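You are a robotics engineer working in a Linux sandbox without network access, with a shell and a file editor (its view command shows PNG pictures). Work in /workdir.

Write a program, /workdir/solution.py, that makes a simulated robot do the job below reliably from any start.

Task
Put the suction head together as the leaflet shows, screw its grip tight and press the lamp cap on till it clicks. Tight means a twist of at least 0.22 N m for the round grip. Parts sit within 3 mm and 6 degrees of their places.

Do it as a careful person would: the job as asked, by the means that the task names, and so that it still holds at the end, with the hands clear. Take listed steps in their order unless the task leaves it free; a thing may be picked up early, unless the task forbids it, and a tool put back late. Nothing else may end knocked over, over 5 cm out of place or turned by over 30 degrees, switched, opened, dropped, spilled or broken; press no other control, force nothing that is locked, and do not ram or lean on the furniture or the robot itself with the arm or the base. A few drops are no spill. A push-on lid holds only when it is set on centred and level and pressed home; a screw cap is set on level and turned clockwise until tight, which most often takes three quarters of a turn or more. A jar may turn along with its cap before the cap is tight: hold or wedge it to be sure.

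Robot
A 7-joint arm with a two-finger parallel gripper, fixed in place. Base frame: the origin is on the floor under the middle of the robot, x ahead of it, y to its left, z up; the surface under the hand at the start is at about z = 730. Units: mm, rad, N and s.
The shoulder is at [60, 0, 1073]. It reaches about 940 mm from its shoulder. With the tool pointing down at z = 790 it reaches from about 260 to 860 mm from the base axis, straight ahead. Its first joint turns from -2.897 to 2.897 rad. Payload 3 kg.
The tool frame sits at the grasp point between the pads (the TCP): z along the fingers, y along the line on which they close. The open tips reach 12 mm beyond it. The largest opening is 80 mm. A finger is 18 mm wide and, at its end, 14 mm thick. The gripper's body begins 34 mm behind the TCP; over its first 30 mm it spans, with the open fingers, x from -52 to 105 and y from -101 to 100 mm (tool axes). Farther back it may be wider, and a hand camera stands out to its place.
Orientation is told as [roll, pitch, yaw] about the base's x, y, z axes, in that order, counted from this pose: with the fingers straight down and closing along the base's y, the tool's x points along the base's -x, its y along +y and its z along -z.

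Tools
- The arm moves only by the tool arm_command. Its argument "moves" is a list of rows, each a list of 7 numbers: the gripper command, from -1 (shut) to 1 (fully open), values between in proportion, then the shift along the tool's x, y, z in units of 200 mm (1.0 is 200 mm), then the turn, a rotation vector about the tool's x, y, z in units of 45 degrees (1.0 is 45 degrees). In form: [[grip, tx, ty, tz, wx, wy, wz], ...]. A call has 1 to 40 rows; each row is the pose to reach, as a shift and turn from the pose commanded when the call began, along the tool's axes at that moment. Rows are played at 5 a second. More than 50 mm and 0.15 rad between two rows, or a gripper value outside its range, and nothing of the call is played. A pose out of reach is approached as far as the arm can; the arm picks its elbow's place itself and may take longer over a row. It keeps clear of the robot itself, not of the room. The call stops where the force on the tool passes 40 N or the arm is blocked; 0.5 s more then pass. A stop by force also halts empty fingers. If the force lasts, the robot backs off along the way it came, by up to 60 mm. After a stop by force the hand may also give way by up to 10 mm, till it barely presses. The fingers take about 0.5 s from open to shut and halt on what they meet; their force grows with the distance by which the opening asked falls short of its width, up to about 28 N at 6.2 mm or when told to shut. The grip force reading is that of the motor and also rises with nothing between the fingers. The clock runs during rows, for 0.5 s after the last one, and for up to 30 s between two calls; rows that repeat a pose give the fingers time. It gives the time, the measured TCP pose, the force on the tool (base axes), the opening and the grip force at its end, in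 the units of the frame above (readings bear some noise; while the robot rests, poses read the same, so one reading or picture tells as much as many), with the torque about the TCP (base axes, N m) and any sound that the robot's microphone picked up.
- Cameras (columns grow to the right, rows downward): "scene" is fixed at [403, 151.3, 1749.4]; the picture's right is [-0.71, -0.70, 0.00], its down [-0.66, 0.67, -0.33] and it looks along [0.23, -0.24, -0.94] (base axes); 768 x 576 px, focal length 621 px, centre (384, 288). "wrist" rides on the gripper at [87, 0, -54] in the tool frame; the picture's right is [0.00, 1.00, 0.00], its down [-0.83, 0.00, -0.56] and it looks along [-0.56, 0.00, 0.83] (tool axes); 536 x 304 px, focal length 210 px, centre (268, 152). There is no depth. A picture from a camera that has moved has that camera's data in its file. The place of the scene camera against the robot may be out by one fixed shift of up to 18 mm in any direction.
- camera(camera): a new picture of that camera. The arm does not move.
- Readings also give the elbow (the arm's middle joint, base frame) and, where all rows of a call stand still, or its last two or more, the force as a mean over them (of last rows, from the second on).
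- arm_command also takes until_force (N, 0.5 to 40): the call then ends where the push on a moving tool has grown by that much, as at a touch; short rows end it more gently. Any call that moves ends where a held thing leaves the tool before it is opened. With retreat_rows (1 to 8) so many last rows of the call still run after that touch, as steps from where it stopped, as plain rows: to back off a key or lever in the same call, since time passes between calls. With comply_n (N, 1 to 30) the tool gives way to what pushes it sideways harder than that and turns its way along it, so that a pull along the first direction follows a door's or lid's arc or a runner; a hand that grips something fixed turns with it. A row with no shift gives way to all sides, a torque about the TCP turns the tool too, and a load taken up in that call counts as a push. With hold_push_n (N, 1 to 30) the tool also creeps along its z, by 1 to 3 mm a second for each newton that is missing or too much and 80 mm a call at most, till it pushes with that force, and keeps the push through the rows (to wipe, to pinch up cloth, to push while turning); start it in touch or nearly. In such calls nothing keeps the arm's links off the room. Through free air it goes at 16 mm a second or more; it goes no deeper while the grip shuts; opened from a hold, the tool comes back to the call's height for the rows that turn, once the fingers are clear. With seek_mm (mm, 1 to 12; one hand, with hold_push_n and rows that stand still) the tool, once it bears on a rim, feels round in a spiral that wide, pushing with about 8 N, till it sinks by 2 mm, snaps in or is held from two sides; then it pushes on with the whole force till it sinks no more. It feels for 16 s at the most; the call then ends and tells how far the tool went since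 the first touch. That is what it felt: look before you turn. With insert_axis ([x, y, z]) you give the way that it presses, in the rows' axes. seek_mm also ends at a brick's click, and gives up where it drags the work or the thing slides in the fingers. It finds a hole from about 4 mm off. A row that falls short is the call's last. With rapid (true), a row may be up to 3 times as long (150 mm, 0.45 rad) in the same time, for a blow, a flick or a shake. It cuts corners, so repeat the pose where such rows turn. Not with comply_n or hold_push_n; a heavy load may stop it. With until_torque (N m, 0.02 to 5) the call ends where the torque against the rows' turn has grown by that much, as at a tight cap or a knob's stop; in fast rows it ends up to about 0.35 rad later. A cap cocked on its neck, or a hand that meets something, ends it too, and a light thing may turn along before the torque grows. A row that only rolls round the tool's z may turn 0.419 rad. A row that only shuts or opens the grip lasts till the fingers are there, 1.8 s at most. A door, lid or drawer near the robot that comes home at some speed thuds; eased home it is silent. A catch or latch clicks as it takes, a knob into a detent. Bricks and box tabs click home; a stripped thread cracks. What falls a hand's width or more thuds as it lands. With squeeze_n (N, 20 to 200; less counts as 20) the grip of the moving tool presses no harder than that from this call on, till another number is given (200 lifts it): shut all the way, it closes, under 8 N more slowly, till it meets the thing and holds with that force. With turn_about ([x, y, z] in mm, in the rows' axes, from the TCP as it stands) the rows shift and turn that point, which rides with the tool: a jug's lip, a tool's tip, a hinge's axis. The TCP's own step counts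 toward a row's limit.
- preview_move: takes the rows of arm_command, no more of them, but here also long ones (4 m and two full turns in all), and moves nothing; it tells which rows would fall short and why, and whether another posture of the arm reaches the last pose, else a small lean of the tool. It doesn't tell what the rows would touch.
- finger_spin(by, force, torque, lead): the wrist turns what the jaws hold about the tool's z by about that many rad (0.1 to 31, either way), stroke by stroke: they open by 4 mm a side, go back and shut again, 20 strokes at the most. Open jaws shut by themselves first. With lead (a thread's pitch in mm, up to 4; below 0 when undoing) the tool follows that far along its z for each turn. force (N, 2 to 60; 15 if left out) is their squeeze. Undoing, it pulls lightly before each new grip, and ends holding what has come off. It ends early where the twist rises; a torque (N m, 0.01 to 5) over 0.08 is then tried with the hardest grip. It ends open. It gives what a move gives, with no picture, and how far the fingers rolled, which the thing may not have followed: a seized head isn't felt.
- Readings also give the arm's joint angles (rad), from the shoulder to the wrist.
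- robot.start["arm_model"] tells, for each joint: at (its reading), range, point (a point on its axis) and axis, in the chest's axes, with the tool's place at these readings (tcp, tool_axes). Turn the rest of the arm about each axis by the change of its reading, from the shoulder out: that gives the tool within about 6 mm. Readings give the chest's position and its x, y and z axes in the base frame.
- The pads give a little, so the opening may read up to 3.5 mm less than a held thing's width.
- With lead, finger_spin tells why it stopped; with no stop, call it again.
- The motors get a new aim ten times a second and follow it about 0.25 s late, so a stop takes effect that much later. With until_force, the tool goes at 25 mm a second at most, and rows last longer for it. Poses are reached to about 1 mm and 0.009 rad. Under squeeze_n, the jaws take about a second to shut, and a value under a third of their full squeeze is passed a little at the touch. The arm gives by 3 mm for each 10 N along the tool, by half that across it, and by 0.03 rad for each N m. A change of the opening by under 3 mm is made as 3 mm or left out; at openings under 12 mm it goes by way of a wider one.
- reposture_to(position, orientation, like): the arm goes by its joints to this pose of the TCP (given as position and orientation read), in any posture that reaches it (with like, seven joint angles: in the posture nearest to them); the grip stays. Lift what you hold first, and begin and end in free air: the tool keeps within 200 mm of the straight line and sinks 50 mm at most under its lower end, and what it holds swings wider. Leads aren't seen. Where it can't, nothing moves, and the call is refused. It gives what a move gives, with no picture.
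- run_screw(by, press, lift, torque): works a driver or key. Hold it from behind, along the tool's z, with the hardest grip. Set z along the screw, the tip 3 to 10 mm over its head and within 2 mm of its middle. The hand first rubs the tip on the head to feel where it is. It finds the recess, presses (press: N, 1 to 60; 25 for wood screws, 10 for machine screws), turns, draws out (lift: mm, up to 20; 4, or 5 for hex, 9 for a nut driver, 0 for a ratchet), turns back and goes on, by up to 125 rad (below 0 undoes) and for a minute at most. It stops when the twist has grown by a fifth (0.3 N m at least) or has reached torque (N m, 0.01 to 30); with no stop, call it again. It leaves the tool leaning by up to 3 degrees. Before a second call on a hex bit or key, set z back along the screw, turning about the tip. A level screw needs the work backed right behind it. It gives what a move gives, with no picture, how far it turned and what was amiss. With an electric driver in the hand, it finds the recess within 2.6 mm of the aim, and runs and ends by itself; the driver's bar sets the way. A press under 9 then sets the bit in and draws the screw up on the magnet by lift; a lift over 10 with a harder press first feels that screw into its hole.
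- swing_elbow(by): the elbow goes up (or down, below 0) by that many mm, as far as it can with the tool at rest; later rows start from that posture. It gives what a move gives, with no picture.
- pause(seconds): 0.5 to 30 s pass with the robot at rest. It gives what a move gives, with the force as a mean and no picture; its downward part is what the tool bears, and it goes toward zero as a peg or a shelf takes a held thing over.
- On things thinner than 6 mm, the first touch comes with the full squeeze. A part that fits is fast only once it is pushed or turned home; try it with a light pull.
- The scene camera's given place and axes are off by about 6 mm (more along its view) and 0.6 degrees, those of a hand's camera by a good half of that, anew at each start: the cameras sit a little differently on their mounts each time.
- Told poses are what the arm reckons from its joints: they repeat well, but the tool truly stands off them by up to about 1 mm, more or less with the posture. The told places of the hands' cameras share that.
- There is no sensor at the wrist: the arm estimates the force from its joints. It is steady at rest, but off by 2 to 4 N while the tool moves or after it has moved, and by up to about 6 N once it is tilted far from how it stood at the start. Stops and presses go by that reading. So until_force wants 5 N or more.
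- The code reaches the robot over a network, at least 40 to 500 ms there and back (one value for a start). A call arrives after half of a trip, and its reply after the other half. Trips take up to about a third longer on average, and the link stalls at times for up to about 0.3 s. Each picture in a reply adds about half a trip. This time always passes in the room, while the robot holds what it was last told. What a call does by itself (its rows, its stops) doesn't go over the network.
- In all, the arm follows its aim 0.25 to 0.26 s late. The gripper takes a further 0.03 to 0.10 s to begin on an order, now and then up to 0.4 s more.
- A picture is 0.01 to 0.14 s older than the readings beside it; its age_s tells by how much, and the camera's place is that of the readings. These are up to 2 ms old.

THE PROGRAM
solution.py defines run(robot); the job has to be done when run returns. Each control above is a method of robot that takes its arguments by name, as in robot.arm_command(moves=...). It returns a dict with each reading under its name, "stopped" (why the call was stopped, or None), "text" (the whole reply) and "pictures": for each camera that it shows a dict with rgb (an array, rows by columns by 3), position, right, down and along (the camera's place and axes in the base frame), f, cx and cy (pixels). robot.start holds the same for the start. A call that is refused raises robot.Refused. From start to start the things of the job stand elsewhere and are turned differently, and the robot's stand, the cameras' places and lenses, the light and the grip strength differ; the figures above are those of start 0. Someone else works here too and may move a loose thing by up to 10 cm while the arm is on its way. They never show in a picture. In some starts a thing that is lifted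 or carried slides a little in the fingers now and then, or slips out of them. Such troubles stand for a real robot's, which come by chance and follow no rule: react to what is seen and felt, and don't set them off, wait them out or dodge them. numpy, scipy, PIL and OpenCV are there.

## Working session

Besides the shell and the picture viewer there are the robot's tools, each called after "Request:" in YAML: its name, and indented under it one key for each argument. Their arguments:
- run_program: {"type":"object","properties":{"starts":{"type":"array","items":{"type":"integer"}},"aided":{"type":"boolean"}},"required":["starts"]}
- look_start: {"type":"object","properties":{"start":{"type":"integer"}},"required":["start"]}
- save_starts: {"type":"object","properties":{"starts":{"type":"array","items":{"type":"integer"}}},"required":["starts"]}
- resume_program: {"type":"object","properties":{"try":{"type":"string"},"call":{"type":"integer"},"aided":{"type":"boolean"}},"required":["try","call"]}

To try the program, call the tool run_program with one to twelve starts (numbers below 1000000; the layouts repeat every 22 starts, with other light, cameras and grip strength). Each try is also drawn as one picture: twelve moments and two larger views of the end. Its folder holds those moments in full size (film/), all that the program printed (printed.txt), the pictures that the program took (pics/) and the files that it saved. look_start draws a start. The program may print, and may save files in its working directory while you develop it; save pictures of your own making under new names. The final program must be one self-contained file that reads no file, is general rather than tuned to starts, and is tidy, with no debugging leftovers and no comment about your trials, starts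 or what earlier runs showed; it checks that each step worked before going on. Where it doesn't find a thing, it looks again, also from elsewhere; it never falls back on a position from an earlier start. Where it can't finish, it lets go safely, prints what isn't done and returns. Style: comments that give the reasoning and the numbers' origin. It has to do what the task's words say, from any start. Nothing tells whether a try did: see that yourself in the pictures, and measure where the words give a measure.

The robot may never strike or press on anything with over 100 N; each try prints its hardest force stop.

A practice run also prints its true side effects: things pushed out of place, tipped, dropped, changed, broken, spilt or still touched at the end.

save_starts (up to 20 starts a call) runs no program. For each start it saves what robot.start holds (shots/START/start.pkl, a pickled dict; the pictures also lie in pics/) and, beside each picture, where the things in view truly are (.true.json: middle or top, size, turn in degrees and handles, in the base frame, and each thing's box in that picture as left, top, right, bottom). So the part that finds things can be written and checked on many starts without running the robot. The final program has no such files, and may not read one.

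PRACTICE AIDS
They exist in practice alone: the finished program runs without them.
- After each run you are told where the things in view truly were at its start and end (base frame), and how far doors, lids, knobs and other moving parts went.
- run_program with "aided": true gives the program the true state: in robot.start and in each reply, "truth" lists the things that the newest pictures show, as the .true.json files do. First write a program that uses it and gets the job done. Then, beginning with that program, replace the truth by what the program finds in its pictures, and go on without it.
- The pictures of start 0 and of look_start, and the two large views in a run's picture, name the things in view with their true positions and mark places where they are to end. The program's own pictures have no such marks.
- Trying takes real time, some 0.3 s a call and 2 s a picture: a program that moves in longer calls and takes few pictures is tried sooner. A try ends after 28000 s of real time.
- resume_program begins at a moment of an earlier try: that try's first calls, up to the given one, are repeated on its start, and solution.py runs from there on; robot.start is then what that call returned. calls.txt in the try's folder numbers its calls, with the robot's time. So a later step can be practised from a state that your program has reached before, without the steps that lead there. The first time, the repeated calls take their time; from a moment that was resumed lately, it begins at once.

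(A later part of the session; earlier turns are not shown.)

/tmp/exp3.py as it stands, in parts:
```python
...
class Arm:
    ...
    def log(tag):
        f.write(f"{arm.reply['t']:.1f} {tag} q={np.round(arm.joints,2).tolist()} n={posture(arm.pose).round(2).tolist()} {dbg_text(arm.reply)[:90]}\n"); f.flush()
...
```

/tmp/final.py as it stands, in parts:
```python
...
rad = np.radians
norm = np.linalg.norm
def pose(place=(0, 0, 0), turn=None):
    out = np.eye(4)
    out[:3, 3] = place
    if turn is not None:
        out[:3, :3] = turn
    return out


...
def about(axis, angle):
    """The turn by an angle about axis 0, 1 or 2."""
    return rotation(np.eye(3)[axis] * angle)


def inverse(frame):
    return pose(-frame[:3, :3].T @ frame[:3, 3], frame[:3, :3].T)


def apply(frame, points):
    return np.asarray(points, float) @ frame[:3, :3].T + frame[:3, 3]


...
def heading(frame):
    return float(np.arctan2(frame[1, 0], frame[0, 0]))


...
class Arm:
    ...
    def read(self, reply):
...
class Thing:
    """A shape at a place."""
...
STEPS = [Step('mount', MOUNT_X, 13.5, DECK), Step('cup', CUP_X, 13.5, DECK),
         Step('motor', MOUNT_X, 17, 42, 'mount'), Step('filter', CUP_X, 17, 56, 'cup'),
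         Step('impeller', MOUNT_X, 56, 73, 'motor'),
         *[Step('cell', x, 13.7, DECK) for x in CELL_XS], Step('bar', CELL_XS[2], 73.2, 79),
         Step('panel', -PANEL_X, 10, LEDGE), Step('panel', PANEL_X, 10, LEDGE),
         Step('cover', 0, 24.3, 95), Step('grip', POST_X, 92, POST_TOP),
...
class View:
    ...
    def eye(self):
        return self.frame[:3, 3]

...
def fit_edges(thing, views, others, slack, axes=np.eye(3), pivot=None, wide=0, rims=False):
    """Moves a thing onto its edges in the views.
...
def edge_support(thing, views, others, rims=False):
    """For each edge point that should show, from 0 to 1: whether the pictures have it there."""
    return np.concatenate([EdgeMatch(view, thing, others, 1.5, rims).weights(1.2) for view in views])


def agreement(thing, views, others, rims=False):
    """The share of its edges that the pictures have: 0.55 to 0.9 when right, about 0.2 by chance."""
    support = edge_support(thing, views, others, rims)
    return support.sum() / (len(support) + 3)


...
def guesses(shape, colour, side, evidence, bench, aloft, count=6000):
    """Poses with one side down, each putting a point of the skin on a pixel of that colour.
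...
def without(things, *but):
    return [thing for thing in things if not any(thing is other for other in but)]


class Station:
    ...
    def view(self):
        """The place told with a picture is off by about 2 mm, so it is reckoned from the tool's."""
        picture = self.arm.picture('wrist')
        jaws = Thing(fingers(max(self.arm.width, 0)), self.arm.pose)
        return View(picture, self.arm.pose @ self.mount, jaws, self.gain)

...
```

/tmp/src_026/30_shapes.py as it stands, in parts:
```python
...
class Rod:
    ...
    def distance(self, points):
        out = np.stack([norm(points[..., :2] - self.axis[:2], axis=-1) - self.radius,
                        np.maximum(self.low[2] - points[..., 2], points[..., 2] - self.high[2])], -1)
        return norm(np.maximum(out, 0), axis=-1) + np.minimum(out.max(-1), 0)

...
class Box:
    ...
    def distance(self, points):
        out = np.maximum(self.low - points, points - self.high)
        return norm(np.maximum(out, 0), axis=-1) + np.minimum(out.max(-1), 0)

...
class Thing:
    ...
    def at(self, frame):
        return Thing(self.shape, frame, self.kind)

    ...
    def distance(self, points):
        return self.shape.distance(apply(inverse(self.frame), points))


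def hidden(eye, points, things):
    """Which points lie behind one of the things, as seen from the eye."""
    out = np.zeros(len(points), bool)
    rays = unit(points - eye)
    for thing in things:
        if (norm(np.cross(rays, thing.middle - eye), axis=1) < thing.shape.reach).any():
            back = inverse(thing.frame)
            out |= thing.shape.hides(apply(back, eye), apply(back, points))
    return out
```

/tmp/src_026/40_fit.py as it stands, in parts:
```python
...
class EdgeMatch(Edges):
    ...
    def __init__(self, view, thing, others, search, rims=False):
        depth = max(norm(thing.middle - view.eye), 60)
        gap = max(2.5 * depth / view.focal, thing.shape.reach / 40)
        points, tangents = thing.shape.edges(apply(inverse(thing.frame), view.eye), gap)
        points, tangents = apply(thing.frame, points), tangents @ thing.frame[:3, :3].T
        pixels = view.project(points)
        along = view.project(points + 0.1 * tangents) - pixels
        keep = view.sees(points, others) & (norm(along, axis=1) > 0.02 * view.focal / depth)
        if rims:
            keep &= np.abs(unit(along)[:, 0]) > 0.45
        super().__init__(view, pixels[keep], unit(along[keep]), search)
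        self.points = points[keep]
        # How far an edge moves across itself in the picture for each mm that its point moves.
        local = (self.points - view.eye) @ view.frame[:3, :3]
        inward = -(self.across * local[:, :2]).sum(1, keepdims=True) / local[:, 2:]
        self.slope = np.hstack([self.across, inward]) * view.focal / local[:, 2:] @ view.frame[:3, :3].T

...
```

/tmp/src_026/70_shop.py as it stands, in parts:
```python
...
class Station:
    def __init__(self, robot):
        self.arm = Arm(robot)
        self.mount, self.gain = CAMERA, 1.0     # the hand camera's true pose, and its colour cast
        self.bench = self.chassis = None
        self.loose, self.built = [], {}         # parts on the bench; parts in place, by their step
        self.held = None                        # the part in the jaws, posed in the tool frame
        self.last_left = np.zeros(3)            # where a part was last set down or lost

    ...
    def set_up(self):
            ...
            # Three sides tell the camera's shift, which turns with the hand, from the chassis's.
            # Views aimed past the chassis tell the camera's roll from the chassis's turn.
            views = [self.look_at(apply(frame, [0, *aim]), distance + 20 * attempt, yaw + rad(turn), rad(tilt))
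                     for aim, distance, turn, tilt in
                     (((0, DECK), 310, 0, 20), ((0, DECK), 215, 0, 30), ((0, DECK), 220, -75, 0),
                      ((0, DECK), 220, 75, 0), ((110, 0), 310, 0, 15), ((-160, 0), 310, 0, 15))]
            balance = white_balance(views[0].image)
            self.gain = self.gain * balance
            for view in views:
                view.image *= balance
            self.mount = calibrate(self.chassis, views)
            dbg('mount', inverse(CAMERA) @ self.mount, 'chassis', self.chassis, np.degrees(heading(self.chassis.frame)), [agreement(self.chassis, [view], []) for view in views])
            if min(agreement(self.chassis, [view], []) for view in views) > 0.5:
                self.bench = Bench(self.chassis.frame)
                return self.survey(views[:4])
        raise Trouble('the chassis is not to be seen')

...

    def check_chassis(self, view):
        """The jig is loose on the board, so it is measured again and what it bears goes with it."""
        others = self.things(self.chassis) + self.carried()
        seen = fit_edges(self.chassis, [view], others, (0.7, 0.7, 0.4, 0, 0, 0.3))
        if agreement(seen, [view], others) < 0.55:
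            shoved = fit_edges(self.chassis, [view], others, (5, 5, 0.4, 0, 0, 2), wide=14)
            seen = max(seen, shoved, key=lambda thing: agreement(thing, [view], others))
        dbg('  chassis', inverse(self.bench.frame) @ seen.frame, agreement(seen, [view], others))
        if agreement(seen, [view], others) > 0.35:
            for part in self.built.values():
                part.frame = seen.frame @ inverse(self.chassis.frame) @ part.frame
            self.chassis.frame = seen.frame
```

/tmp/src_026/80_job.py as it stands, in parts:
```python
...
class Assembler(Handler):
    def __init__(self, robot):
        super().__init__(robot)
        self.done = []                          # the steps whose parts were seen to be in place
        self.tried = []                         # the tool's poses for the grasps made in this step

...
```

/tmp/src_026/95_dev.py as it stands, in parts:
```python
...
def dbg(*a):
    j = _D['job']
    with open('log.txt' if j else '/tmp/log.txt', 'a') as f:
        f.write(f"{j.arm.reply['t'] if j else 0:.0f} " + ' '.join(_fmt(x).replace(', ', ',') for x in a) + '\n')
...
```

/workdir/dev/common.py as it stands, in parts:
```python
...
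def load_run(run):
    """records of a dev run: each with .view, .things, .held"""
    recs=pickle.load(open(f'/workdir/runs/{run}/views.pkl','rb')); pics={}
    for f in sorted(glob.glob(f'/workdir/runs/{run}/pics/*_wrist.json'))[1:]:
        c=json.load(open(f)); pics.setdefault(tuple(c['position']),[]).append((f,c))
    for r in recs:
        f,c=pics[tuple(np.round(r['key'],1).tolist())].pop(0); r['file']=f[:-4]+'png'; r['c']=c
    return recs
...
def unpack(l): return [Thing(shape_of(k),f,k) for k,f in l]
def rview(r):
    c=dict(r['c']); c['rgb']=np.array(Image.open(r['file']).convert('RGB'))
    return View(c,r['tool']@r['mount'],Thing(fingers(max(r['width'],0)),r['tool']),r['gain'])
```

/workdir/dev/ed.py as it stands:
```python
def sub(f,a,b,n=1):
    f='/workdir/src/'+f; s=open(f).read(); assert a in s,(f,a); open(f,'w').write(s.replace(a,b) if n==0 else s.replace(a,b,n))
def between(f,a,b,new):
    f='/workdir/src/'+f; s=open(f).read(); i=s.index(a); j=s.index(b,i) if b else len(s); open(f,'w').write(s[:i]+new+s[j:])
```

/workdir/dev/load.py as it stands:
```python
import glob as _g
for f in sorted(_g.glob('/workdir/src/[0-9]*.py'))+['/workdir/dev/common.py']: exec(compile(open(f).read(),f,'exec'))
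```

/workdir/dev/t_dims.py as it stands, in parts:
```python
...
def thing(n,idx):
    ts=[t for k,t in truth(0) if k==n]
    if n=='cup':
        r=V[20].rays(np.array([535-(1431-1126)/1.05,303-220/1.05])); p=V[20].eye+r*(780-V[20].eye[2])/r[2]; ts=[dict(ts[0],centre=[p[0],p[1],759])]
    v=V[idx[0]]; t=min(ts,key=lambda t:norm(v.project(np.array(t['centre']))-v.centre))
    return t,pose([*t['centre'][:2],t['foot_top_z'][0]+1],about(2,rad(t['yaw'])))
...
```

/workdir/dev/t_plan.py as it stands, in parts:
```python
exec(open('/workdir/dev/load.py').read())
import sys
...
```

```bash
cd /workdir; cat src/35_models.py; cat src/10_base.py
```

```text
# ----------------------------------------------------------------------------------------------
# The kit, measured in the hand camera's pictures
# ----------------------------------------------------------------------------------------------

TABLE_Z, BOARD_Z = 730.0, 738.0

# The chassis: x runs from the cup's end to the cells' end, z counts from the board.
DECK, LEDGE, POST_TOP = 32.0, 24.0, 110.0
CUP_X, MOUNT_X, POST_X, PANEL_X = -87.0, -41.0, -12.8, 118.0
CELL_XS = [8.0 + 21.0 * k for k in range(5)]
PEG_X = 75.0

SHAPES = dict(
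    chassis=Shape(
        Box((-145, 145), (-55, 55), (0, 7), 'dark'),
        Box((-126, 126), (-33, 33), (7, LEDGE), 'grey'),
        Box((-112, 112), (-25, 25), (LEDGE, DECK), 'grey'),
        Rod(4, DECK, POST_TOP, 'metal', x=POST_X),
        Rod(21.4, DECK, DECK, 'dark', x=CUP_X), Rod(19.4, DECK, DECK, 'dark', x=MOUNT_X),
        *[Rod(9.3, DECK, DECK, 'dark', x=x) for x in CELL_XS],
        *[Box((s * 113.7, s * 122.4), (-29.5, 29.5), (LEDGE, LEDGE), 'dark') for s in (1, -1)]),
    cover=Shape(
        Box((-112.4, 112.4), (-29, 29), (0, 67.8), 'grey'), Rod(5.1, 67.8, 67.8, 'dark', x=POST_X),
        Rod(4, 67.8, 72.5, 'grey', x=PEG_X), Rod(2.7, 75, 75, 'grey', x=PEG_X),
        *[Box((x - 100, x - 97), (-16, 16), (67.8, 67.8), 'dark') for x in range(0, 41, 8)]),
    panel=Shape(Plate((-3.7, 3.7), (-29, 29), (0, 85), 'orange')),
    cup=Shape(Rod(21, 0, 42, 'blue'), Rod(18, 42, 42, 'blue')),
    mount=Shape(Rod(19, 0, 28, 'red'), Rod(15.5, 28, 28, 'red')),
    impeller=Shape(Rod(20, 0, 13.2, 'yellow'), *[Rod(r, 13.2, 13.2, 'yellow') for r in (3.6, 18.2)]),
    bar=Shape(Box((-56, 56), (-13.3, 13.3), (0, 13), 'dark'), Box((-53, 53), (-10.3, 10.3), (0, 0), 'dark'),
              Box((-48.5, 48.5), (-4.2, 4.2), (13, 13), 'copper')),
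    cell=Shape(Rod(9, 0, 63.6, 'green'), Rod(3.9, 63.6, 65.2, 'grey')),
    cap=Shape(Rod(7.9, 0, 12.8, 'green'), Rod(4.5, 0, 0, 'green')),
    grip=Shape(Rod(20.6, 0, 6.8, 'orange'), Rod(18.1, 6.8, 47.2, 'ribs'), Rod(18.1, 47.2, 52.2, 'grey')),
    filter=Shape(Rod(16.6, 0, 6.4, 'dark'), Rod(16.5, 6.4, 44.5, 'white'), Rod(17.3, 44.5, 55, 'dark')),
    motor=Shape(Rod(14.9, 0, 38, 'metal', top='grey'), Rod(2.9, 38, 55, 'metal')))


# The loose parts, in the order in which they are looked for (large and plain ones first): how
# many there are, and the colours that give each away.
KIT = dict(cover=(1, 'grey'), panel=(2, 'orange'), cup=(1, 'blue'), mount=(1, 'red'),
           impeller=(1, 'yellow'), bar=(1, 'copper dark'), cell=(5, 'green'), cap=(1, 'green'),
           grip=(1, 'orange'), filter=(1, 'white'), motor=(1, 'grey'))

# What is fixed on and round the board, in the frame that the chassis has at the start.
BOARD_MIDDLE, BOARD_HALF = np.array([0.0, 20.0]), np.array([420.0, 160.0])
WORK_LOW, WORK_HIGH = np.array([-600.0, -410.0]), np.array([750.0, 330.0])     # the table
FIXTURES = dict(
    rack=(Shape(Box((-112, 112), (-15, 15), (0, 16), 'white')), pose([286, 20, 0])),
    stand=(Shape(Box((-41, 41), (-36, 36), (0, 14), 'white')), pose([-240, 112.5, 0])),
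    label=(Shape(Box((-56, 56), (-12, 12), (-1, 0), 'white')), pose([0, -128, 0])),
    cloth=(Shape(Box((-60, 60), (-135, 135), (-8, 25), 'blue')), pose([626, 106, 0])))
PANEL_SLOTS = [(-270, 112.5, 0), (-210, 112.5, 0)]                             # in the stand
# Where the hand camera is aimed to search the table, and its turn in degrees: first the board, then
# the near edge, to which a part can roll, then the board again from other sides.
TOURS = [[(-330, -110, 0), (-330, 110, 0), (0, 110, 0), (330, 110, 0), (330, -130, 0), (0, -160, 0)],
         [(-450, -290, 0), (-120, -290, 0), (220, -290, 0), (540, -260, -20)],
         [(400, 0, -60), (200, 140, -30), (-240, 200, 30), (-380, 0, 60), (-180, -200, 50), (200, -220, -50)],
         [(130, 0, 90), (300, 100, 90), (0, 40, 180), (-300, 100, -70), (-130, 0, -90)]]
# The leaflet leans back by 30 degrees on a wedge, of which only the foot and the side walls matter.
# It stands about 210 mm behind the chassis; its place along the board varies.
LEAFLET = Shape(Box((-211, 211), (0, 305), (-0.5, 0), 'white')), pose([0, 0, 5], about(0, rad(60)))
WEDGE = Shape(Box((-211, 211), (0, 190), (0, 3), 'grey'),
              *[Box((x - 1, x + 1), (y, 155), (1.73 * (y - 40), 1.73 * y), 'grey')
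                for x in (-210, 210) for y in (40, 80, 120)])

# Where the jaws may take a part: the width that they meet, and the span of a line that the pads
# bear on, with the axes of the closing and of that line, and a point on it. A part is fitted from
# its first hold; the others serve to move it out of a tight spot or to turn it over.
Hold = collections.namedtuple('Hold', 'width span axes through', defaults=['yz', (0, 0, 0)])
HOLDS = dict(
    cup=[Hold(42, (2, 42))],
    mount=[Hold(38, (2, 28))],
    motor=[Hold(30, (2, 38)), Hold(55, (-3, 3), 'zx', (0, 0, 27.5))],
    filter=[Hold(35, (44.5, 55)), Hold(33, (2, 34)), Hold(55, (-12, 12), 'zx', (0, 0, 27.5))],
    impeller=[Hold(40, (0, 13))],
    cell=[Hold(18, (2, 63.5)), Hold(65, (-4, 4), 'zx', (0, 0, 32.6))],
    grip=[Hold(36, (8, 52)), Hold(52, (-14, 14), 'zx', (0, 0, 26.1))],
    cap=[Hold(16, (0, 13)), Hold(13, (-7, 7), 'zx', (0, 0, 6.4))],
    panel=[Hold(58, (2, 80)), Hold(8, (45, 80), 'xz')],
    # These two are hollow underneath, so from top to bottom they are pinched over a side wall.
    bar=[Hold(27, (0, 13)), Hold(27, (-56, 56), 'yx', (0, 0, 6.5)),
         *[Hold(13, (-56, 56), 'zx', (0, y, 6.5)) for y in (-10, 10)]],
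    cover=[Hold(58, (40, 68)), *[Hold(58, (-112, 112), 'yx', (0, 0, z)) for z in (10, 58)],
           *[Hold(68, (-112, 112), 'zx', (0, y, 34)) for y in (-25, 25)]])

# The leaflet's steps: the part, its place along the chassis, the heights of its foot when it is
# home and when it first meets its seat (felt by lowering it), and the part that it goes into,
# if that is not the chassis.
Step = collections.namedtuple('Step', 'kind x home mouth host', defaults=[None])
STEPS = [Step('mount', MOUNT_X, 13.5, DECK), Step('cup', CUP_X, 13.5, DECK),
         Step('motor', MOUNT_X, 17, 42, 'mount'), Step('filter', CUP_X, 17, 56, 'cup'),
         Step('impeller', MOUNT_X, 56, 73, 'motor'),
         *[Step('cell', x, 13.7, DECK) for x in CELL_XS], Step('bar', CELL_XS[2], 73.2, 79),
         Step('panel', -PANEL_X, 10, LEDGE), Step('panel', PANEL_X, 10, LEDGE),
         Step('cover', 0, 24.3, 95), Step('grip', POST_X, 92, POST_TOP),
         Step('cap', PEG_X, 92, 99, 'cover')]
THREAD, PITCH = 4.8, 1.25                       # the grip rests this far up on its M8 thread
TIGHT = 0.22                                    # N m, from the task

# The hand in the tool frame: its palm widens in steps toward the wrist; beside it are a plug's
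# box and, on a stalk, the camera, which sits at EYE and looks along GAZE.
PALM = Shape(
    *[Box((-x, x), (-102, 102), zs, 'white')
      for x, zs in ((19.5, (-34, -44)), (22, (-44, -54)), (27, (-54, -88)), (33, (-88, -107)))],
    Rod(48, -260, -107, 'white'), Box((-52, -20), (-18, 18), (-44, -80), 'dark'),
    Box((66, 105), (-22, 22), (-34, -76), 'dark'), Box((52, 75), (-15, 15), (-56, -85), 'dark'),
    Box((25, 52), (-15, 15), (-72, -98), 'dark'))
# The wrist and forearm in the frame of wrist_pose. They come low when the hand leans outward.
WRIST = Shape(Rod(57, -56, 130, 'white'), Box((-265, 0), (-57, 57), (-56, 130), 'white'))
EYE, GAZE = np.array([87.0, 0.0, -54.0]), unit(np.array([-0.562, 0.0, 0.827]))
CAMERA = pose(EYE, np.stack([[0, 1, 0], np.cross(GAZE, [0, 1, 0]), GAZE], 1))
PAD_HALF, PAD_BACK, PAD_TIP = 9.0, -5.0, 12.0


@functools.lru_cache
def hand(opening):
    return Shape(*fingers(opening).solids, *PALM.solids)


@functools.lru_cache
def fingers(opening):
    """Both cranked fingers in the tool frame: pad, two steps of the crank, and root."""
    steps = [(PAD_HALF, 0, 14, PAD_BACK, PAD_TIP), (10, 7, 21, -13, -5),
             (11, 12, 28, -24, -13), (12, 4, 28, -36, -24)]
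    return Shape(*[Box((-x, x), (s * (opening / 2 + y0), s * (opening / 2 + y1)), (z0, z1), 'dark')
                   for x, y0, y1, z0, z1 in steps for s in (1, -1)])
import collections
import contextlib
import functools
import heapq
import itertools

import cv2
import numpy as np
from scipy.spatial import cKDTree
from scipy.spatial.transform import Rotation


# ----------------------------------------------------------------------------------------------
# Poses are 4 x 4 matrices in the base frame; lengths are in mm.
# ----------------------------------------------------------------------------------------------

UP = np.array([0.0, 0.0, 1.0])
FINGERS_DOWN = np.diag([-1.0, 1.0, -1.0])      # the tool's axes at orientation [0, 0, 0]
SHOULDER = np.array([60.0, 0.0, 1073.0])
UPPER_ARM, FOREARM = 327.0, 393.0               # from joint to joint, in the arm's model
RANDOM = np.random.default_rng(0)
rad = np.radians
norm = np.linalg.norm


def pose(place=(0, 0, 0), turn=None):
    out = np.eye(4)
    out[:3, 3] = place
    if turn is not None:
        out[:3, :3] = turn
    return out


def rotation(vector):
    return Rotation.from_rotvec(vector).as_matrix()


def rotvec(matrix):
    return Rotation.from_matrix(matrix[..., :3, :3]).as_rotvec()


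def about(axis, angle):
    """The turn by an angle about axis 0, 1 or 2."""
    return rotation(np.eye(3)[axis] * angle)


def inverse(frame):
    return pose(-frame[:3, :3].T @ frame[:3, 3], frame[:3, :3].T)


def apply(frame, points):
    return np.asarray(points, float) @ frame[:3, :3].T + frame[:3, 3]


def shifted(frame, by):
    return pose(frame[:3, 3] + by, frame[:3, :3])


def at_height(frame, z):
    return pose([*frame[:2, 3], z], frame[:3, :3])


def unit(vectors):
    return vectors / np.maximum(norm(vectors, axis=-1, keepdims=True), 1e-9)


def cross(a, b):
    return np.array([a[1] * b[2] - a[2] * b[1], a[2] * b[0] - a[0] * b[2], a[0] * b[1] - a[1] * b[0]])


def angle_between(a, b):
    return float(np.arccos(np.clip(unit(a) @ unit(b), -1, 1)))


def swing(a, b):
    """The shortest turn that takes direction a to direction b, as a rotation vector."""
    axis = cross(a, b)
    if norm(axis) < 1e-6 and np.dot(a, b) < 0:
        axis = np.cross(a, np.eye(3)[np.argmin(np.abs(a))])
    return unit(axis) * angle_between(a, b)


def heading(frame):
    return float(np.arctan2(frame[1, 0], frame[0, 0]))


def lean(frame):
    return angle_between(frame[:3, 2], UP)


def level(frame):
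    """The same pose with its z axis swung upright."""
    return pose(frame[:3, 3], rotation(swing(frame[:3, 2], UP)) @ frame[:3, :3])


def wrap(angle):
    return (angle + np.pi) % (2 * np.pi) - np.pi


def tool_turn(yaw, tilt=0.0):
    """Fingers down, turned by yaw; a positive tilt raises the camera's side of the hand."""
    return about(2, yaw) @ FINGERS_DOWN @ about(1, tilt)


def azimuth(place):
    return float(np.arctan2(place[1], place[0] - SHOULDER[0]))


def outward(tool):
    return unit((tool[:3, 3] - SHOULDER) * [1, 1, 0])


def split_turn(tool, last_joint=rad(-45)):
    """A tool's turn as (swing from straight down, yaw).

    The yaw is counted round the one that this angle of the last joint gives, by default the middle
    of its range: blending two such yaws never winds past a stop.
    """
    tip = swing(-UP, tool[:3, 2])
    flat = rotation(-tip) @ tool[:3, :3] @ FINGERS_DOWN
    middle = azimuth(tool[:3, 3]) - last_joint
    return tip, middle + wrap(heading(flat) - middle)


def corner_angle(a, b, opposite):
    """The angle between two sides of a triangle."""
    return np.arccos(np.clip((a * a + b * b - opposite * opposite) / (2 * a * b), -1, 1))


def wrist_pose(tool):
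    """The wrist's centre with the elbow straight up: x runs along the forearm, z along the hinge.

    From the arm's model: the forearm's axis dips 12 degrees more than its span, and the wrist's
    centre lies 207 mm behind the TCP and 88 mm off the tool's axis.
    """
    z, flange = tool[:3, 2], tool[:3, 3] - 207 * tool[:3, 2] - SHOULDER
    along = flange
    for _ in range(4):                          # which way that 88 mm points depends on the forearm
        wrist = flange - 88 * unit(along - (along @ z) * z)
        slope = np.arcsin(wrist[2] / norm(wrist)) - corner_angle(FOREARM, norm(wrist), UPPER_ARM) - rad(12)
        along = np.cos(slope) * unit(wrist * [1, 1, 0]) + np.sin(slope) * UP
    hinge = unit(cross(along, z))
    return pose(wrist + SHOULDER, np.array([along, cross(hinge, along), hinge]).T)


def posture(tool):
    """The joints' angles for a pose, with the elbow straight up.

    The upper arm's axis lies 0.255 rad off its span, and the arm is straight with joint 4 at 0.467.
    """
    def turn(a, b, axis):
        return np.arctan2(cross(a, b) @ axis, a @ b)

    along, _, hinge, centre = wrist_pose(tool)[:3].T
    span, z = centre - SHOULDER, tool[:3, 2]
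    return np.array([azimuth(centre), angle_between(span, UP) - corner_angle(UPPER_ARM, norm(span), FOREARM) - 0.255,
                     0, np.pi + 0.467 - corner_angle(UPPER_ARM, FOREARM, norm(span)),
                     turn(unit(cross(UP, span)), hinge, along), angle_between(along, z),
                     wrap(turn(hinge, tool[:3, 1], z) + rad(45)) - rad(45)])


def strain(tool):
    """How near a pose is to the arm's limits; over 1, it is not tried.

    The elbow has to stay bent, and the last joint ends 164 degrees from its middle. Where the
    tool comes in line with the forearm, the joints on either side of the hinge whirl round.
    """
    elbow, roll, bend, twist = posture(tool)[3:]
    return max((2.2 - elbow) / 1.5, abs(roll) / rad(100), (rad(50) - bend) / rad(38), abs(twist + rad(45)) / rad(158))


def hub(towards, height):
    """The pose with the fingers down and the upper arm upright; the elbow is then 82 mm out and 316 up."""
    radius = 82 + np.sqrt(FOREARM ** 2 - (SHOULDER[2] + 316 - height - 207) ** 2) + 88
    return at_height(pose(SHOULDER + radius * about(2, towards)[:, 0], tool_turn(towards + rad(45))), height)


def climb(tool, height):
    """The way up to a height: straight, but for drawing in where the arm would be stretched out."""
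    least, stops = min(posture(tool)[3], 0.9), [tool]
    for z in np.linspace(tool[2, 3], max(height, tool[2, 3]), 5)[1:]:
        stop = at_height(stops[-1], z)
        while posture(stop)[3] < least:
            stop = shifted(stop, -2 * outward(stop))
        stops.append(stop)
    return stops[1:] if norm((stops[-1] - tool)[:2]) > 1 else stops[-1:]


def within_reach(tool):
    return strain(tool) < 1
```

```bash
cd /workdir; cat dev/common.py; python3 - <<'E'
import re,glob,numpy as np
for r in sorted(glob.glob('runs/02[2-6]_*')):
    try: L=[l for l in open(r+'/log.txt') if '  chassis [' in l]
    except: continue
    prev=None; out=[]; lows=0
    for l in L:
        m=re.match(r'(\d+)\s+chassis \[(.*?)\]r\[(.*?)\] (\S+)',l)
        p=np.array(eval(m[2]));a=float(m[4]); yaw=eval(m[3])[2]
        if a<.55: lows+=1
        if a>.35:
            if prev is not None and (np.linalg.norm(p-prev[0])>1.5 or abs(yaw-prev[1])>.5): out.append((m[1],(p-prev[0]).round(1).tolist(),round(yaw-prev[1],1),a))
            prev=p,yaw
    print(r[5:],len(L),lows,out[:4])
E
```

```text
import glob,json,pickle,re,os,time
from PIL import Image
NAMES={'dust cup':'cup','filter cartridge':'filter','motor mount':'mount','fan motor':'motor','impeller':'impeller','battery cell':'cell','contact bar':'bar','end panel':'panel','head cover':'cover','round grip':'grip','lamp cap':'cap'}
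NOMINAL=pose([87,0,-54],np.array([[0,1,0],[-.827,0,-.5622],[-.5622,0,.827]]).T)
def load_pics(run):
    out=[]
    for f in sorted(glob.glob(f'{run}/pics/*_wrist.json'))[1:]:
        c={k:(np.array(v) if isinstance(v,list) else v) for k,v in json.load(open(f)).items()}; c['rgb']=np.array(Image.open(f[:-4]+'png').convert('RGB')); out.append(c)
    return out
def mkview(c,mount=np.eye(4),width=80,gain=1.):
    v=View(c,mount,gain=gain); v.hand=Thing(fingers(width),v.told@inverse(NOMINAL)); return v
def truth(s):
    th={}
    for k in (s%22,s%22+22):
        for cam in ('scene','wrist'):
            f=f'/workdir/shots/{k}/pics/000_{cam}.true.json'
            if os.path.exists(f):
                for t in json.load(open(f))['things']:
                    if t['name'] in NAMES and not any(n==NAMES[t['name']] and norm(np.subtract(c,t['centre']))<5 for n,c in th): th[NAMES[t['name']],tuple(t['centre'])]=t
    return [(k[0],t) for k,t in th.items()]
def true_chassis(s):
    ps=[t for n,t in truth(s) if n=='panel']; R=about(2,rad(ps[0]['yaw'])); m=np.mean([t['centre'] for t in ps],0)
    return pose([*(m+R@[240,-112,0])[:2],738],R)
def draw(view,things,others=(),sc=2,col=(0,255,255)):
    im=cv2.resize(np.clip(view.image*1.4,0,255).astype(np.uint8)[...,::-1],None,fx=sc,fy=sc,interpolation=cv2.INTER_CUBIC)
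    for t in things:
        m=EdgeMatch(view,t,[o for o in others if o is not t],1.5)
        for u,w in zip(view.project(m.points),m.weights(1.2)): cv2.circle(im,(int((u[0]+.5)*sc),int((u[1]+.5)*sc)),1 if sc>2 else 0,col if w>.3 else (0,0,255),-1)
    return im
def tile(ims,nc,f='/workdir/pics/v.png'):
    ims=list(ims)
    while len(ims)%nc: ims.append(ims[0]*0)
    cv2.imwrite(f,np.vstack([np.hstack(ims[i:i+nc]) for i in range(0,len(ims),nc)]))
np.set_printoptions(suppress=True,linewidth=200)

def board_gain(c):
    v=View(c); m=colour_scores(v.image)[COLOUR['board']]>-.5
    return BOARD_RGB/np.median(v.image[m],0)

def load_run(run):
    """records of a dev run: each with .view, .things, .held"""
    recs=pickle.load(open(f'/workdir/runs/{run}/views.pkl','rb')); pics={}
    for f in sorted(glob.glob(f'/workdir/runs/{run}/pics/*_wrist.json'))[1:]:
        c=json.load(open(f)); pics.setdefault(tuple(c['position']),[]).append((f,c))
    for r in recs:
        f,c=pics[tuple(np.round(r['key'],1).tolist())].pop(0); r['file']=f[:-4]+'png'; r['c']=c
    return recs
def shape_of(k):
    return SHAPES.get(k) or dict({n:s for n,(s,_) in FIXTURES.items()},leaflet=LEAFLET[0],foot=WEDGE,wedge=WEDGE)[k]
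def unpack(l): return [Thing(shape_of(k),f,k) for k,f in l]
def rview(r):
    c=dict(r['c']); c['rgb']=np.array(Image.open(r['file']).convert('RGB'))
    return View(c,r['tool']@r['mount'],Thing(fingers(max(r['width'],0)),r['tool']),r['gain'])
022_start7 0 0 []
023_start45 52 3 [('977', [-1.0, -1.3, -0.2], -0.1, 0.73)]
023_start46 52 2 []
023_start56 39 0 []
023_start57 52 2 [('969', [-0.4, 2.3, 0.0], 0.0, 0.82), ('1024', [0.0, -3.6, -0.2], 0.1, 0.76), ('1127', [1.3, 2.9, 0.0], 0.1, 0.86)]
023_start58 53 2 [('1238', [-1.1, 1.2, -0.0], 0.0, 0.75), ('1524', [-0.3, -0.8, 0.0], -0.6, 0.75)]
023_start59 56 2 []
023_start60 52 2 [('942', [-0.7, -2.9, -0.3], 0.1, 0.73)]
023_start61 52 2 []
023_start62 52 3 [('1305', [-0.1, -1.7, -0.1], -0.1, 0.77)]
023_start63 54 2 []
023_start64 58 2 []
023_start65 29 0 [('554', [0.3, 1.8, 0.2], 0.1, 0.78)]
024_start56 37 2 [('2022', [-0.2, 1.6, -0.1], 0.0, 0.77)]
025_start66 56 2 [('1222', [2.1, 0.3, -0.0], -0.0, 0.59), ('1436', [-1.8, -2.6, 0.0], -1.4, 0.91)]
025_start69 56 2 []
025_start70 52 2 []
025_start71 56 2 []
025_start72 52 2 [('926', [1.8, -0.6, -0.0], 0.0, 0.64)]
025_start73 60 2 []
025_start74 52 2 []
025_start75 52 2 [('823', [1.8, 0.1, -0.0], 0.0, 0.59)]
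025_start76 54 4 []
025_start77 52 2 []
025_start84 52 2 []
025_start87 52 2 [('975', [2.0, 0.2, -0.0], 0.0, 0.62)]
026_start109 54 2 []
026_start67 52 2 [('1080', [1.8, 0.1, 0.0], 0.7, 0.69), ('1124', [-0.7, 0.0, 0.2], -0.7, 0.79)]
026_start68 60 2 []
026_start78 56 2 []
026_start79 63 2 [('291', [1.1, -2.5, 0.3], -0.1, 0.58), ('291', [2.0, -0.2, -1.0], -0.0, 0.84), ('346', [-1.1, 1.2, -0.1], 0.2, 0.74), ('1445', [-0.3, -1.8, -0.1], 0.3, 0.76)]
026_start80 96 14 [('1238', [-13.2, -1.1, 0.5], 0.2, 0.65), ('1503', [3.4, -5.2, 0.1], 2.0, 0.48), ('1720', [4.4, 0.1, 0.0], -0.1, 0.6), ('3137', [12.3, 0.6, -0.1], 0.1, 0.56)]
026_start81 56 4 []
026_start82 53 2 [('1057', [2.3, -0.0, 0.0], 0.7, 0.72), ('1062', [-0.5, -0.2, 0.1], -0.6, 0.89)]
026_start83 52 2 []
026_start85 56 2 []
026_start86 52 2 []
026_start93 52 2 []
```

```bash
cd /workdir; cat dev/ed.py; cat dev/par.sh; cat > /tmp/e1.py <<'E'
exec(open('/workdir/dev/ed.py').read())
sub('30_shapes.py','''def hidden(eye, points, things):''','''class Group:
    """Things that move as one body: it gives their edges like a shape, in the first one's frame."""

    def __init__(self, first, *rest):
        self.things = [thing.at(inverse(first.frame) @ thing.frame) for thing in (first, *rest)]
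        self.middle, self.reach = first.shape.middle, first.shape.reach

    def edges(self, eye, gap):
        points, tangents = (np.vstack(r) for r in zip(*(thing.edges(eye, gap) for thing in self.things)))
        shown = ~hidden(eye, points, self.things)
        return points[shown], tangents[shown]


def hidden(eye, points, things):''')
sub('30_shapes.py','''        return self.shape.distance(apply(inverse(self.frame), points))
''','''        return self.shape.distance(apply(inverse(self.frame), points))

    def edges(self, eye, gap):
        points, tangents = self.shape.edges(apply(inverse(self.frame), eye), gap)
        return apply(self.frame, points), tangents @ self.frame[:3, :3].T
''')
sub('40_fit.py','''        points, tangents = thing.shape.edges(apply(inverse(thing.frame), view.eye), gap)
        points, tangents = apply(thing.frame, points), tangents @ thing.frame[:3, :3].T
''','''        points, tangents = thing.edges(view.eye, gap)
''')
E
python3 /tmp/e1.py; grep -n "Group" src/*
```

```text
def sub(f,a,b,n=1):
    f='/workdir/src/'+f; s=open(f).read(); assert a in s,(f,a); open(f,'w').write(s.replace(a,b) if n==0 else s.replace(a,b,n))
def between(f,a,b,new):
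    f='/workdir/src/'+f; s=open(f).read(); i=s.index(a); j=s.index(b,i) if b else len(s); open(f,'w').write(s[:i]+new+s[j:])
export OMP_NUM_THREADS=1 OPENBLAS_NUM_THREADS=1
timeout 560 python3 -u $1 $2 > /tmp/a.txt 2>&1 & timeout 560 python3 -u $1 $3 > /tmp/b.txt 2>&1; wait; cat /tmp/a.txt /tmp/b.txt
src/30_shapes.py:219:class Group:
```

```bash
cd /workdir; cat > dev/t_shove.py <<'E'
import sys
exec(open('/workdir/dev/load.py').read())
def cases(run):
    recs=load_run(run); L=open(f'/workdir/runs/{run}/log.txt').read().split('\n')
    for i,l in enumerate(L):
        if '  chassis [' not in l: continue
        t=int(l.split()[0]); rs=[r for r in recs if abs(r['t']-t)<=.51]
        if not rs: continue
        if run=='026_start80' and t>1400: break
        r=rs[-1]; th=unpack(r['things']); k=[x.kind for x in th].index('chassis'); ch=th[k]
        built=[]
        for x,s in zip(th[k+1:],STEPS):
            if x.kind==s.kind and norm((inverse(ch.frame)@x.frame)[:3,3]-[s.x,0,s.home])<8: built.append(x)
            else: break
        if ' seated ' in L[i+1]: built=built[:-1]
        yield t,rview(r),ch,built,without(th,ch,*built)+unpack(r['held'])
def check(v,ch,built,rest):
    seen=fit_edges(ch,[v],rest+built,(0.7,0.7,0.4,0,0,0.3))
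    head=Thing(Group(ch,*built),ch.frame)
    sh=fit_edges(head,[v],rest,(7,7,0.4,0,0,2),wide=16)
    a,b=(edge_support(x,[v],rest) for x in (head.at(seen.frame),sh))
    return seen,sh,a,b
rng=np.random.default_rng(1)
for run in sys.argv[1].split(','):
    out=[]
    for t,v,ch,built,rest in cases(run):
        t0=time.time(); seen,sh,a,b=check(v,ch,built,rest); dt=time.time()-t0
        d=inverse(seen.frame)@sh.frame
        row=dict(t=t,n=len(built),a=a.sum(),na=len(a),b=b.sum(),nb=len(b),d=d[:2,3],yaw=np.degrees(heading(d)),dt=dt)
        # synthetic shove
        ang=rng.uniform(0,6.28); m=rng.uniform(4,14); D=seen.frame@pose([m*np.cos(ang),m*np.sin(ang),0],about(2,rad(rng.uniform(-2,2))))@inverse(ch.frame)
        s2,sh2,a2,b2=check(v,ch.at(D@ch.frame),[x.at(D@x.frame) for x in built],rest)
        row.update(m=m,a2=a2.sum(),na2=len(a2),b2=b2.sum(),nb2=len(b2),e1=norm((inverse(seen.frame)@s2.frame)[:2,3]),e2=norm((inverse(seen.frame)@sh2.frame)[:2,3]))
        out.append(row)
    pickle.dump(out,open(f'/tmp/shove_{run}.pkl','wb')); print(run,len(out),np.mean([r['dt'] for r in out]))
E
sh dev/par.sh dev/t_shove.py 026_start80,025_start66,026_start79,023_start57 026_start67,025_start76,026_start81,023_start60
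cat > /tmp/an.py <<'E'
import glob,pickle,numpy as np
np.set_printoptions(precision=1,suppress=True)
tot=ok=bad=miss=0
for f in sorted(glob.glob('/tmp/shove_*.pkl')):
    for r in pickle.load(open(f,'rb')):
        A,B=r['a']/(r['na']+3),r['b']/(r['nb']+3)
        if np.linalg.norm(r['d'])>1.5 or B>A+.04: print(f[11:-4],r['t'],r['n'],f"{A:.2f}/{r['na']} {B:.2f}/{r['nb']}",r['d'],round(r['yaw'],1))
        A,B=r['a2']/(r['na2']+3),r['b2']/(r['nb2']+3)
        if r['na']>100:
            tot+=1; take=B>A+.05 and r['b2']>100
            e=r['e2'] if take else r['e1']
            ok+=e<1.5
            if e>=1.5: print('     syn',f[11:-4],r['t'],r['n'],f"m {r['m']:.0f} {A:.2f} {B:.2f}/{r['nb2']} e {r['e1']:.1f} {r['e2']:.1f}",take)
print(tot,ok)
E
python3 /tmp/an.py
```

```text
026_start80 50 0.11267565727233887
025_start66 56 0.11346940057618278
026_start79 63 0.11841196484035915
023_start57 52 0.12095392208832961
026_start67 52 0.11537439089555007
025_start76 54 0.1146432117179588
026_start81 56 0.12399884206908089
023_start60 52 0.12611663341522217
     syn 023_start57 722 7 m 13 0.39 0.57/513 e 12.8 20.6 True
023_start57 969 11 0.30/321 0.75/324 [-0.   2.1] -0.1
     syn 023_start57 969 11 m 5 0.56 0.75/324 e 3.7 2.1 True
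023_start57 1024 12 0.47/252 0.77/255 [-0.1 -3.5] -0.0
     syn 023_start57 1024 12 m 9 0.22 0.78/255 e 9.5 3.5 True
023_start57 1127 14 0.54/608 0.59/605 [-0.   1.6] -0.5
023_start57 1131 14 0.52/585 0.59/586 [-0.9 -1. ] -0.6
023_start57 1140 14 0.53/594 0.61/592 [-1.  -1.1] -0.5
023_start57 1214 14 0.39/513 0.66/519 [-1.7 -1.2] 0.6
     syn 023_start57 1214 14 m 7 0.41 0.66/519 e 6.8 2.1 True
023_start57 1284 14 0.49/545 0.60/543 [-1.1 -0.9] 0.3
     syn 023_start60 436 5 m 13 0.13 0.17/447 e 14.0 24.8 False
     syn 023_start60 522 7 m 13 0.19 0.55/528 e 12.9 13.7 True
023_start60 898 11 0.71/337 0.76/338 [-0.   0.3] 0.1
023_start60 942 12 0.40/416 0.74/412 [-0.1 -2.6] 0.0
     syn 023_start60 942 12 m 7 0.23 0.75/411 e 7.6 2.6 True
023_start60 1002 13 0.58/93 0.64/89 [0.2 0.2] -0.0
023_start60 1033 14 0.75/742 0.79/738 [-0.2 -0.2] -0.2
023_start60 1035 14 0.70/716 0.78/710 [-0.4 -0.3] -0.2
023_start60 1062 14 0.71/699 0.80/698 [-0.4 -0.2] -0.2
023_start60 1130 14 0.72/618 0.86/612 [-0.8  0. ] -0.1
023_start60 1181 14 0.74/424 0.83/425 [-0.7 -0.2] -0.2
023_start60 1261 15 0.60/865 0.68/862 [-0.6 -0.2] -0.1
023_start60 1267 15 0.58/794 0.66/794 [-0.7 -0.2] -0.0
023_start60 1283 15 0.60/817 0.67/806 [-0.6 -0.2] -0.1
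     syn 025_start66 1048 10 m 11 0.22 0.50/290 e 10.9 16.4 True
025_start66 1222 13 0.63/58 0.53/58 [ 2.6 -0.1] 0.2
025_start66 1258 14 0.63/728 0.76/724 [ 1.  -0.1] 0.1
025_start66 1260 14 0.61/706 0.76/694 [ 1.5 -0.2] 0.0
     syn 025_start66 1260 14 m 5 0.32 0.76/694 e 4.4 1.5 True
025_start66 1272 14 0.61/698 0.78/692 [ 1.4 -0.2] 0.0
025_start66 1345 14 0.67/698 0.79/701 [ 1.4 -0. ] -0.1
025_start66 1436 14 0.41/472 0.83/470 [ 0.4 -3.1] -1.7
     syn 025_start66 1436 14 m 10 0.20 0.83/470 e 9.1 3.2 True
025_start66 1508 16 0.65/883 0.70/888 [0.3 0.1] 0.1
025_start66 1508 16 0.65/883 0.70/888 [0.3 0.1] 0.1
025_start76 888 11 0.71/305 0.76/305 [-0.3  0.3] 0.1
025_start76 1019 13 0.76/103 0.79/113 [5.3 2.7] 0.0
     syn 025_start76 1019 13 m 12 0.14 0.63/100 e 11.9 6.8 False
025_start76 1060 14 0.71/688 0.78/688 [-0.1 -0.1] -0.0
025_start76 1066 14 0.65/686 0.76/684 [ 0.  -0.2] -0.0
025_start76 1077 14 0.69/676 0.77/677 [-0.2 -0.1] -0.0
025_start76 1211 14 0.79/345 0.84/346 [-0.4 -0.1] -0.0
025_start76 1254 15 0.59/906 0.67/910 [-0.2 -0.1] 0.0
025_start76 1257 15 0.58/847 0.65/850 [-0.2 -0.1] 0.0
025_start76 1265 15 0.58/843 0.67/845 [-0.3 -0.1] 0.0
025_start76 1279 16 0.71/863 0.75/866 [-0.1 -0.1] 0.1
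026_start67 1080 13 0.37/55 0.62/82 [ 0.9 -0.1] 0.5
026_start67 1124 14 0.59/724 0.67/723 [0.5 0.1] 0.3
026_start67 1130 14 0.54/709 0.66/711 [0.8 0.1] 0.3
026_start67 1140 14 0.54/714 0.67/714 [0.9 0.1] 0.3
026_start67 1217 14 0.60/643 0.73/646 [0.7 0.1] 0.2
026_start67 1275 14 0.53/752 0.65/753 [1.1 0.1] 0.3
026_start67 1351 16 0.59/880 0.65/882 [0.2 0.2] 0.3
026_start67 1351 16 0.59/880 0.65/882 [0.2 0.2] 0.3
026_start79 153 0 0.65/339 0.78/347 [-2.  0.] 0.1
     syn 026_start79 153 0 m 5 0.17 0.78/347 e 4.1 2.0 True
026_start79 157 0 0.62/329 0.76/330 [-2.1 -0. ] -0.0
     syn 026_start79 157 0 m 14 0.07 0.53/317 e 14.1 9.6 True
026_start79 176 0 0.64/336 0.76/337 [-1.3  0. ] -0.0
026_start79 291 0 0.53/948 0.84/937 [ 3.1 -0.8] -0.4
     syn 026_start79 291 0 m 5 0.29 0.85/937 e 4.6 3.2 True
026_start79 291 0 0.53/948 0.84/937 [ 3.1 -0.8] -0.4
     syn 026_start79 291 0 m 6 0.40 0.85/937 e 4.6 3.2 True
     syn 026_start79 362 0 m 12 0.10 0.21/357 e 11.9 17.3 False
     syn 026_start79 883 7 m 13 0.20 0.35/445 e 12.8 16.4 True
026_start79 1135 11 0.72/308 0.77/309 [-0.4  0. ] -0.0
026_start79 1141 11 0.68/298 0.75/299 [-0.5 -0. ] -0.0
026_start79 1153 11 0.67/304 0.74/303 [-0.7 -0.1] -0.1
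026_start79 1269 13 0.74/89 0.76/89 [-2.3 -0.1] -0.0
026_start79 1303 14 0.60/610 0.73/603 [1.5 0.2] 0.1
     syn 026_start79 1303 14 m 8 0.17 0.73/603 e 8.2 1.5 True
026_start79 1306 14 0.65/577 0.73/576 [1.2 0.2] 0.1
026_start79 1317 14 0.62/594 0.74/589 [1.2 0.2] 0.1
026_start79 1391 14 0.65/547 0.76/549 [-0.2  0.4] -0.2
026_start79 1445 14 0.56/686 0.71/671 [ 1.1 -0. ] -0.2
     syn 026_start80 155 0 m 14 0.39 0.70/364 e 13.5 20.9 True
026_start80 1238 13 0.41/32 0.78/91 [-13.7  -1.2] -0.1
026_start80 1274 14 0.42/782 0.70/766 [12.8 -0.3] -0.1
     syn 026_start80 1274 14 m 6 0.29 0.70/766 e 6.1 12.8 True
026_start80 1277 14 0.42/766 0.69/731 [13.2 -0.4] -0.1
     syn 026_start80 1277 14 m 7 0.20 0.69/731 e 6.6 13.2 True
026_start80 1304 14 0.42/781 0.71/754 [13.  -0.4] -0.1
     syn 026_start80 1304 14 m 12 0.43 0.71/754 e 12.7 13.0 True
026_start80 1310 14 0.43/766 0.70/732 [12.9 -0.4] -0.1
     syn 026_start80 1310 14 m 10 0.17 0.70/733 e 10.3 12.9 True
026_start80 1338 14 0.44/780 0.69/752 [13.  -0.4] -0.1
     syn 026_start80 1338 14 m 9 0.18 0.69/752 e 8.5 13.0 True
026_start80 1344 14 0.43/767 0.68/735 [12.9 -0.5] -0.1
     syn 026_start80 1344 14 m 6 0.34 0.68/734 e 6.0 13.0 True
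026_start80 1396 14 0.46/835 0.75/852 [12.6 -0.3] 0.0
     syn 026_start80 1396 14 m 12 0.45 0.75/852 e 12.0 12.6 True
026_start80 1396 14 0.46/835 0.75/852 [12.6 -0.3] 0.0
     syn 026_start80 1396 14 m 9 0.19 0.75/852 e 8.6 12.6 True
     syn 026_start81 157 0 m 14 0.11 0.64/335 e 13.9 21.1 True
     syn 026_start81 653 6 m 12 0.17 0.74/407 e 11.9 21.1 True
     syn 026_start81 1007 10 m 13 0.21 0.32/410 e 13.2 17.0 True
026_start81 1182 13 0.44/54 0.54/58 [ 1.  -0.1] 0.1
026_start81 1215 14 0.78/718 0.83/718 [0.2 0. ] -0.0
026_start81 1217 14 0.76/696 0.81/694 [0.2 0. ] -0.0
026_start81 1225 14 0.77/700 0.82/699 [0.1 0. ] -0.0
026_start81 1298 14 0.76/616 0.84/620 [-0.3  0.1] -0.1
026_start81 1352 14 0.80/453 0.86/453 [-0.1  0. ] 0.1
026_start81 1427 15 0.66/798 0.72/803 [0.2 0. ] 0.1
026_start81 1437 15 0.68/782 0.74/785 [0.2 0.1] 0.0
026_start81 1450 16 0.76/869 0.80/869 [0.1 0.2] 0.0
026_start81 1450 16 0.76/869 0.80/869 [0.1 0.2] 0.0
408 378
```

```bash
cd /workdir; cat > /tmp/e1.py <<'E'
exec(open('/workdir/dev/ed.py').read())
between('70_shop.py','    def check_chassis(self, view):',None,'''    def check_chassis(self, *views):
        """The jig is loose on the board, so it is measured again and what it bears goes with it.

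        Most of the chassis's edges run lengthwise and its sockets repeat, so a shove is judged by
        the whole head, from several first guesses. A few edges can be made to fit anywhere: the
        post alone has up to 100 points, a fair view of the head has over 250.
        """
        fitted = [self.built[step] for step in self.done]
        head = Thing(Group(self.chassis, *fitted), self.chassis.frame)
        rest = self.things(self.chassis, *fitted) + self.carried()
        if len(edge_support(head, views, rest)) < 150:
            return
        score = functools.partial(agreement, views=views, others=rest)
        shoved = max((fit_edges(head.at(head.frame @ pose([x, 0, 0])), views, rest, (7, 7, 0.4, 0, 0, 2), wide=16)
                      for x in (0, -14, 14)), key=score)
        if score(shoved) > max(score(head) + 0.1, 0.5):
            dbg('  shoved', inverse(head.frame) @ shoved.frame, score(head), score(shoved))
            self.move_head(shoved.frame)
        seen = fit_edges(self.chassis, views, rest + fitted, (0.7, 0.7, 0.4, 0, 0, 0.3))
        dbg('  chassis', inverse(self.bench.frame) @ seen.frame, agreement(seen, views, rest + fitted))
        if agreement(seen, views, rest + fitted) > 0.35:
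            self.move_head(seen.frame)

    def move_head(self, frame):
        change = frame @ inverse(self.chassis.frame)
        for thing in [self.chassis, *self.built.values()]:
            thing.frame = change @ thing.frame
''')
sub('70_shop.py','''        self.held = None                        # the part in the jaws''','''        self.done = []                          # the steps whose parts were seen to be in place
        self.held = None                        # the part in the jaws''')
sub('80_job.py','''        self.done = []                          # the steps whose parts were seen to be in place
''','')
sub('80_job.py','''        for view in views:
            self.check_chassis(view)
''','''        self.check_chassis(*views)
''')
E
python3 /tmp/e1.py
cat > dev/t_shove2.py <<'E'
import sys
exec(open('/workdir/dev/t_shove.py').read().split('def check')[0])
rng=np.random.default_rng(1)
class Fake(Station):
    def __init__(s,ch,built,rest,D):
        s.chassis=ch.at(D@ch.frame); s.built={i:b.at(D@b.frame) for i,b in enumerate(built)}; s.done=list(s.built); s.rest=rest; s.held=None
        s.bench=type('B',(),dict(frame=ch.frame))
    def things(s,*but): return without([s.chassis,*s.built.values(),*s.rest],*but)
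    def carried(s): return []
for run in sys.argv[1].split(','):
    n=ok=0
    for t,v,ch,built,rest in cases(run):
        f=Fake(ch,built,rest,np.eye(4)); t0=time.time(); f.check_chassis(v); d=inverse(ch.frame)@f.chassis.frame
        if norm(d[:2,3])>1.5: print(run,t,len(built),d[:2,3].round(1),round(np.degrees(heading(d)),1),round(time.time()-t0,2))
        if np.allclose(d,np.eye(4)): continue
        ang=rng.uniform(0,6.28); m=rng.uniform(4,16); D=f.chassis.frame@pose([m*np.cos(ang),m*np.sin(ang),0],about(2,rad(rng.uniform(-2,2))))@inverse(ch.frame)
        g=Fake(ch,built,rest,D); g.check_chassis(v); e=norm((inverse(f.chassis.frame)@g.chassis.frame)[:2,3]); n+=1; ok+=e<1.5
        if e>=1.5: print('     syn',run,t,len(built),round(m),round(np.degrees(ang)),round(e,1))
    print(run,n,ok)
E
sh dev/par.sh dev/t_shove2.py 026_start80,025_start66,026_start79,023_start57,026_start82,025_start72 026_start67,025_start76,026_start81,023_start60,025_start75,025_start87
```

```text
     syn 026_start80 583 7 14 259 14.0
026_start80 1274 14 [13.3  1. ] -0.0 0.7
026_start80 1277 14 [13.8  0.1] -0.0 0.71
026_start80 1304 14 [13.6 -0.2] -0.1 0.71
026_start80 1310 14 [13.5  0. ] 0.0 0.68
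026_start80 1338 14 [13.8  0.3] -0.1 0.67
026_start80 1344 14 [13.7 -0.3] 0.0 0.65
026_start80 1396 14 [13.5 -0. ] -0.0 0.69
026_start80 1396 14 [13.5 -0. ] -0.0 0.7
026_start80 47 46
025_start66 1436 14 [-0.5 -2.6] -1.4 0.52
025_start66 53 53
026_start79 153 0 [-2.   1.1] 0.2 0.2
026_start79 157 0 [-2.2 -0.1] 0.1 0.19
026_start79 176 0 [-1.9  0.2] -0.0 0.2
026_start79 291 0 [ 3.2 -2.7] -0.1 0.34
026_start79 291 0 [ 3.2 -2.7] -0.1 0.34
026_start79 346 0 [-1.7  1.2] 0.2 0.21
026_start79 566 2 [ 1.7 -0.4] -0.2 0.39
026_start79 566 2 [ 1.7 -0.4] -0.2 0.39
     syn 026_start79 777 5 14 249 20.9
     syn 026_start79 883 7 15 103 15.4
     syn 026_start79 990 9 14 261 14.4
026_start79 1303 14 [ 1.5 -0.6] 0.3 0.63
026_start79 1391 14 [0.8 1.6] -0.1 0.61
026_start79 1445 14 [ 0.3 -2.1] 0.2 0.64
026_start79 1513 16 [1.6 1. ] -0.3 0.7
026_start79 1513 16 [1.6 1. ] -0.3 0.7
026_start79 60 57
023_start57 969 11 [-0.3  2.3] 0.0 0.37
023_start57 1024 12 [-0.  -3.6] 0.0 0.43
023_start57 1127 14 [1.1 2.9] 0.0 0.63
023_start57 1214 14 [-1.8 -1.5] 0.0 0.6
023_start57 49 49
     syn 026_start82 1062 13 11 51 11.1
026_start82 50 49
     syn 025_start72 428 6 15 272 15.1
     syn 025_start72 518 8 14 255 14.2
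025_start72 49 47
     syn 026_start67 715 7 14 259 14.0
026_start67 49 48
     syn 025_start76 816 10 15 304 15.3
025_start76 49 48
026_start81 51 51
     syn 023_start60 139 0 15 60 15.5
023_start60 898 11 [-0.1  1.9] -0.1 0.36
023_start60 942 12 [-0.8 -2.9] 0.0 0.46
023_start60 49 48
025_start75 49 49
     syn 025_start87 152 0 11 51 21.0
     syn 025_start87 404 5 16 95 15.6
     syn 025_start87 820 10 15 272 15.1
025_start87 49 46
```

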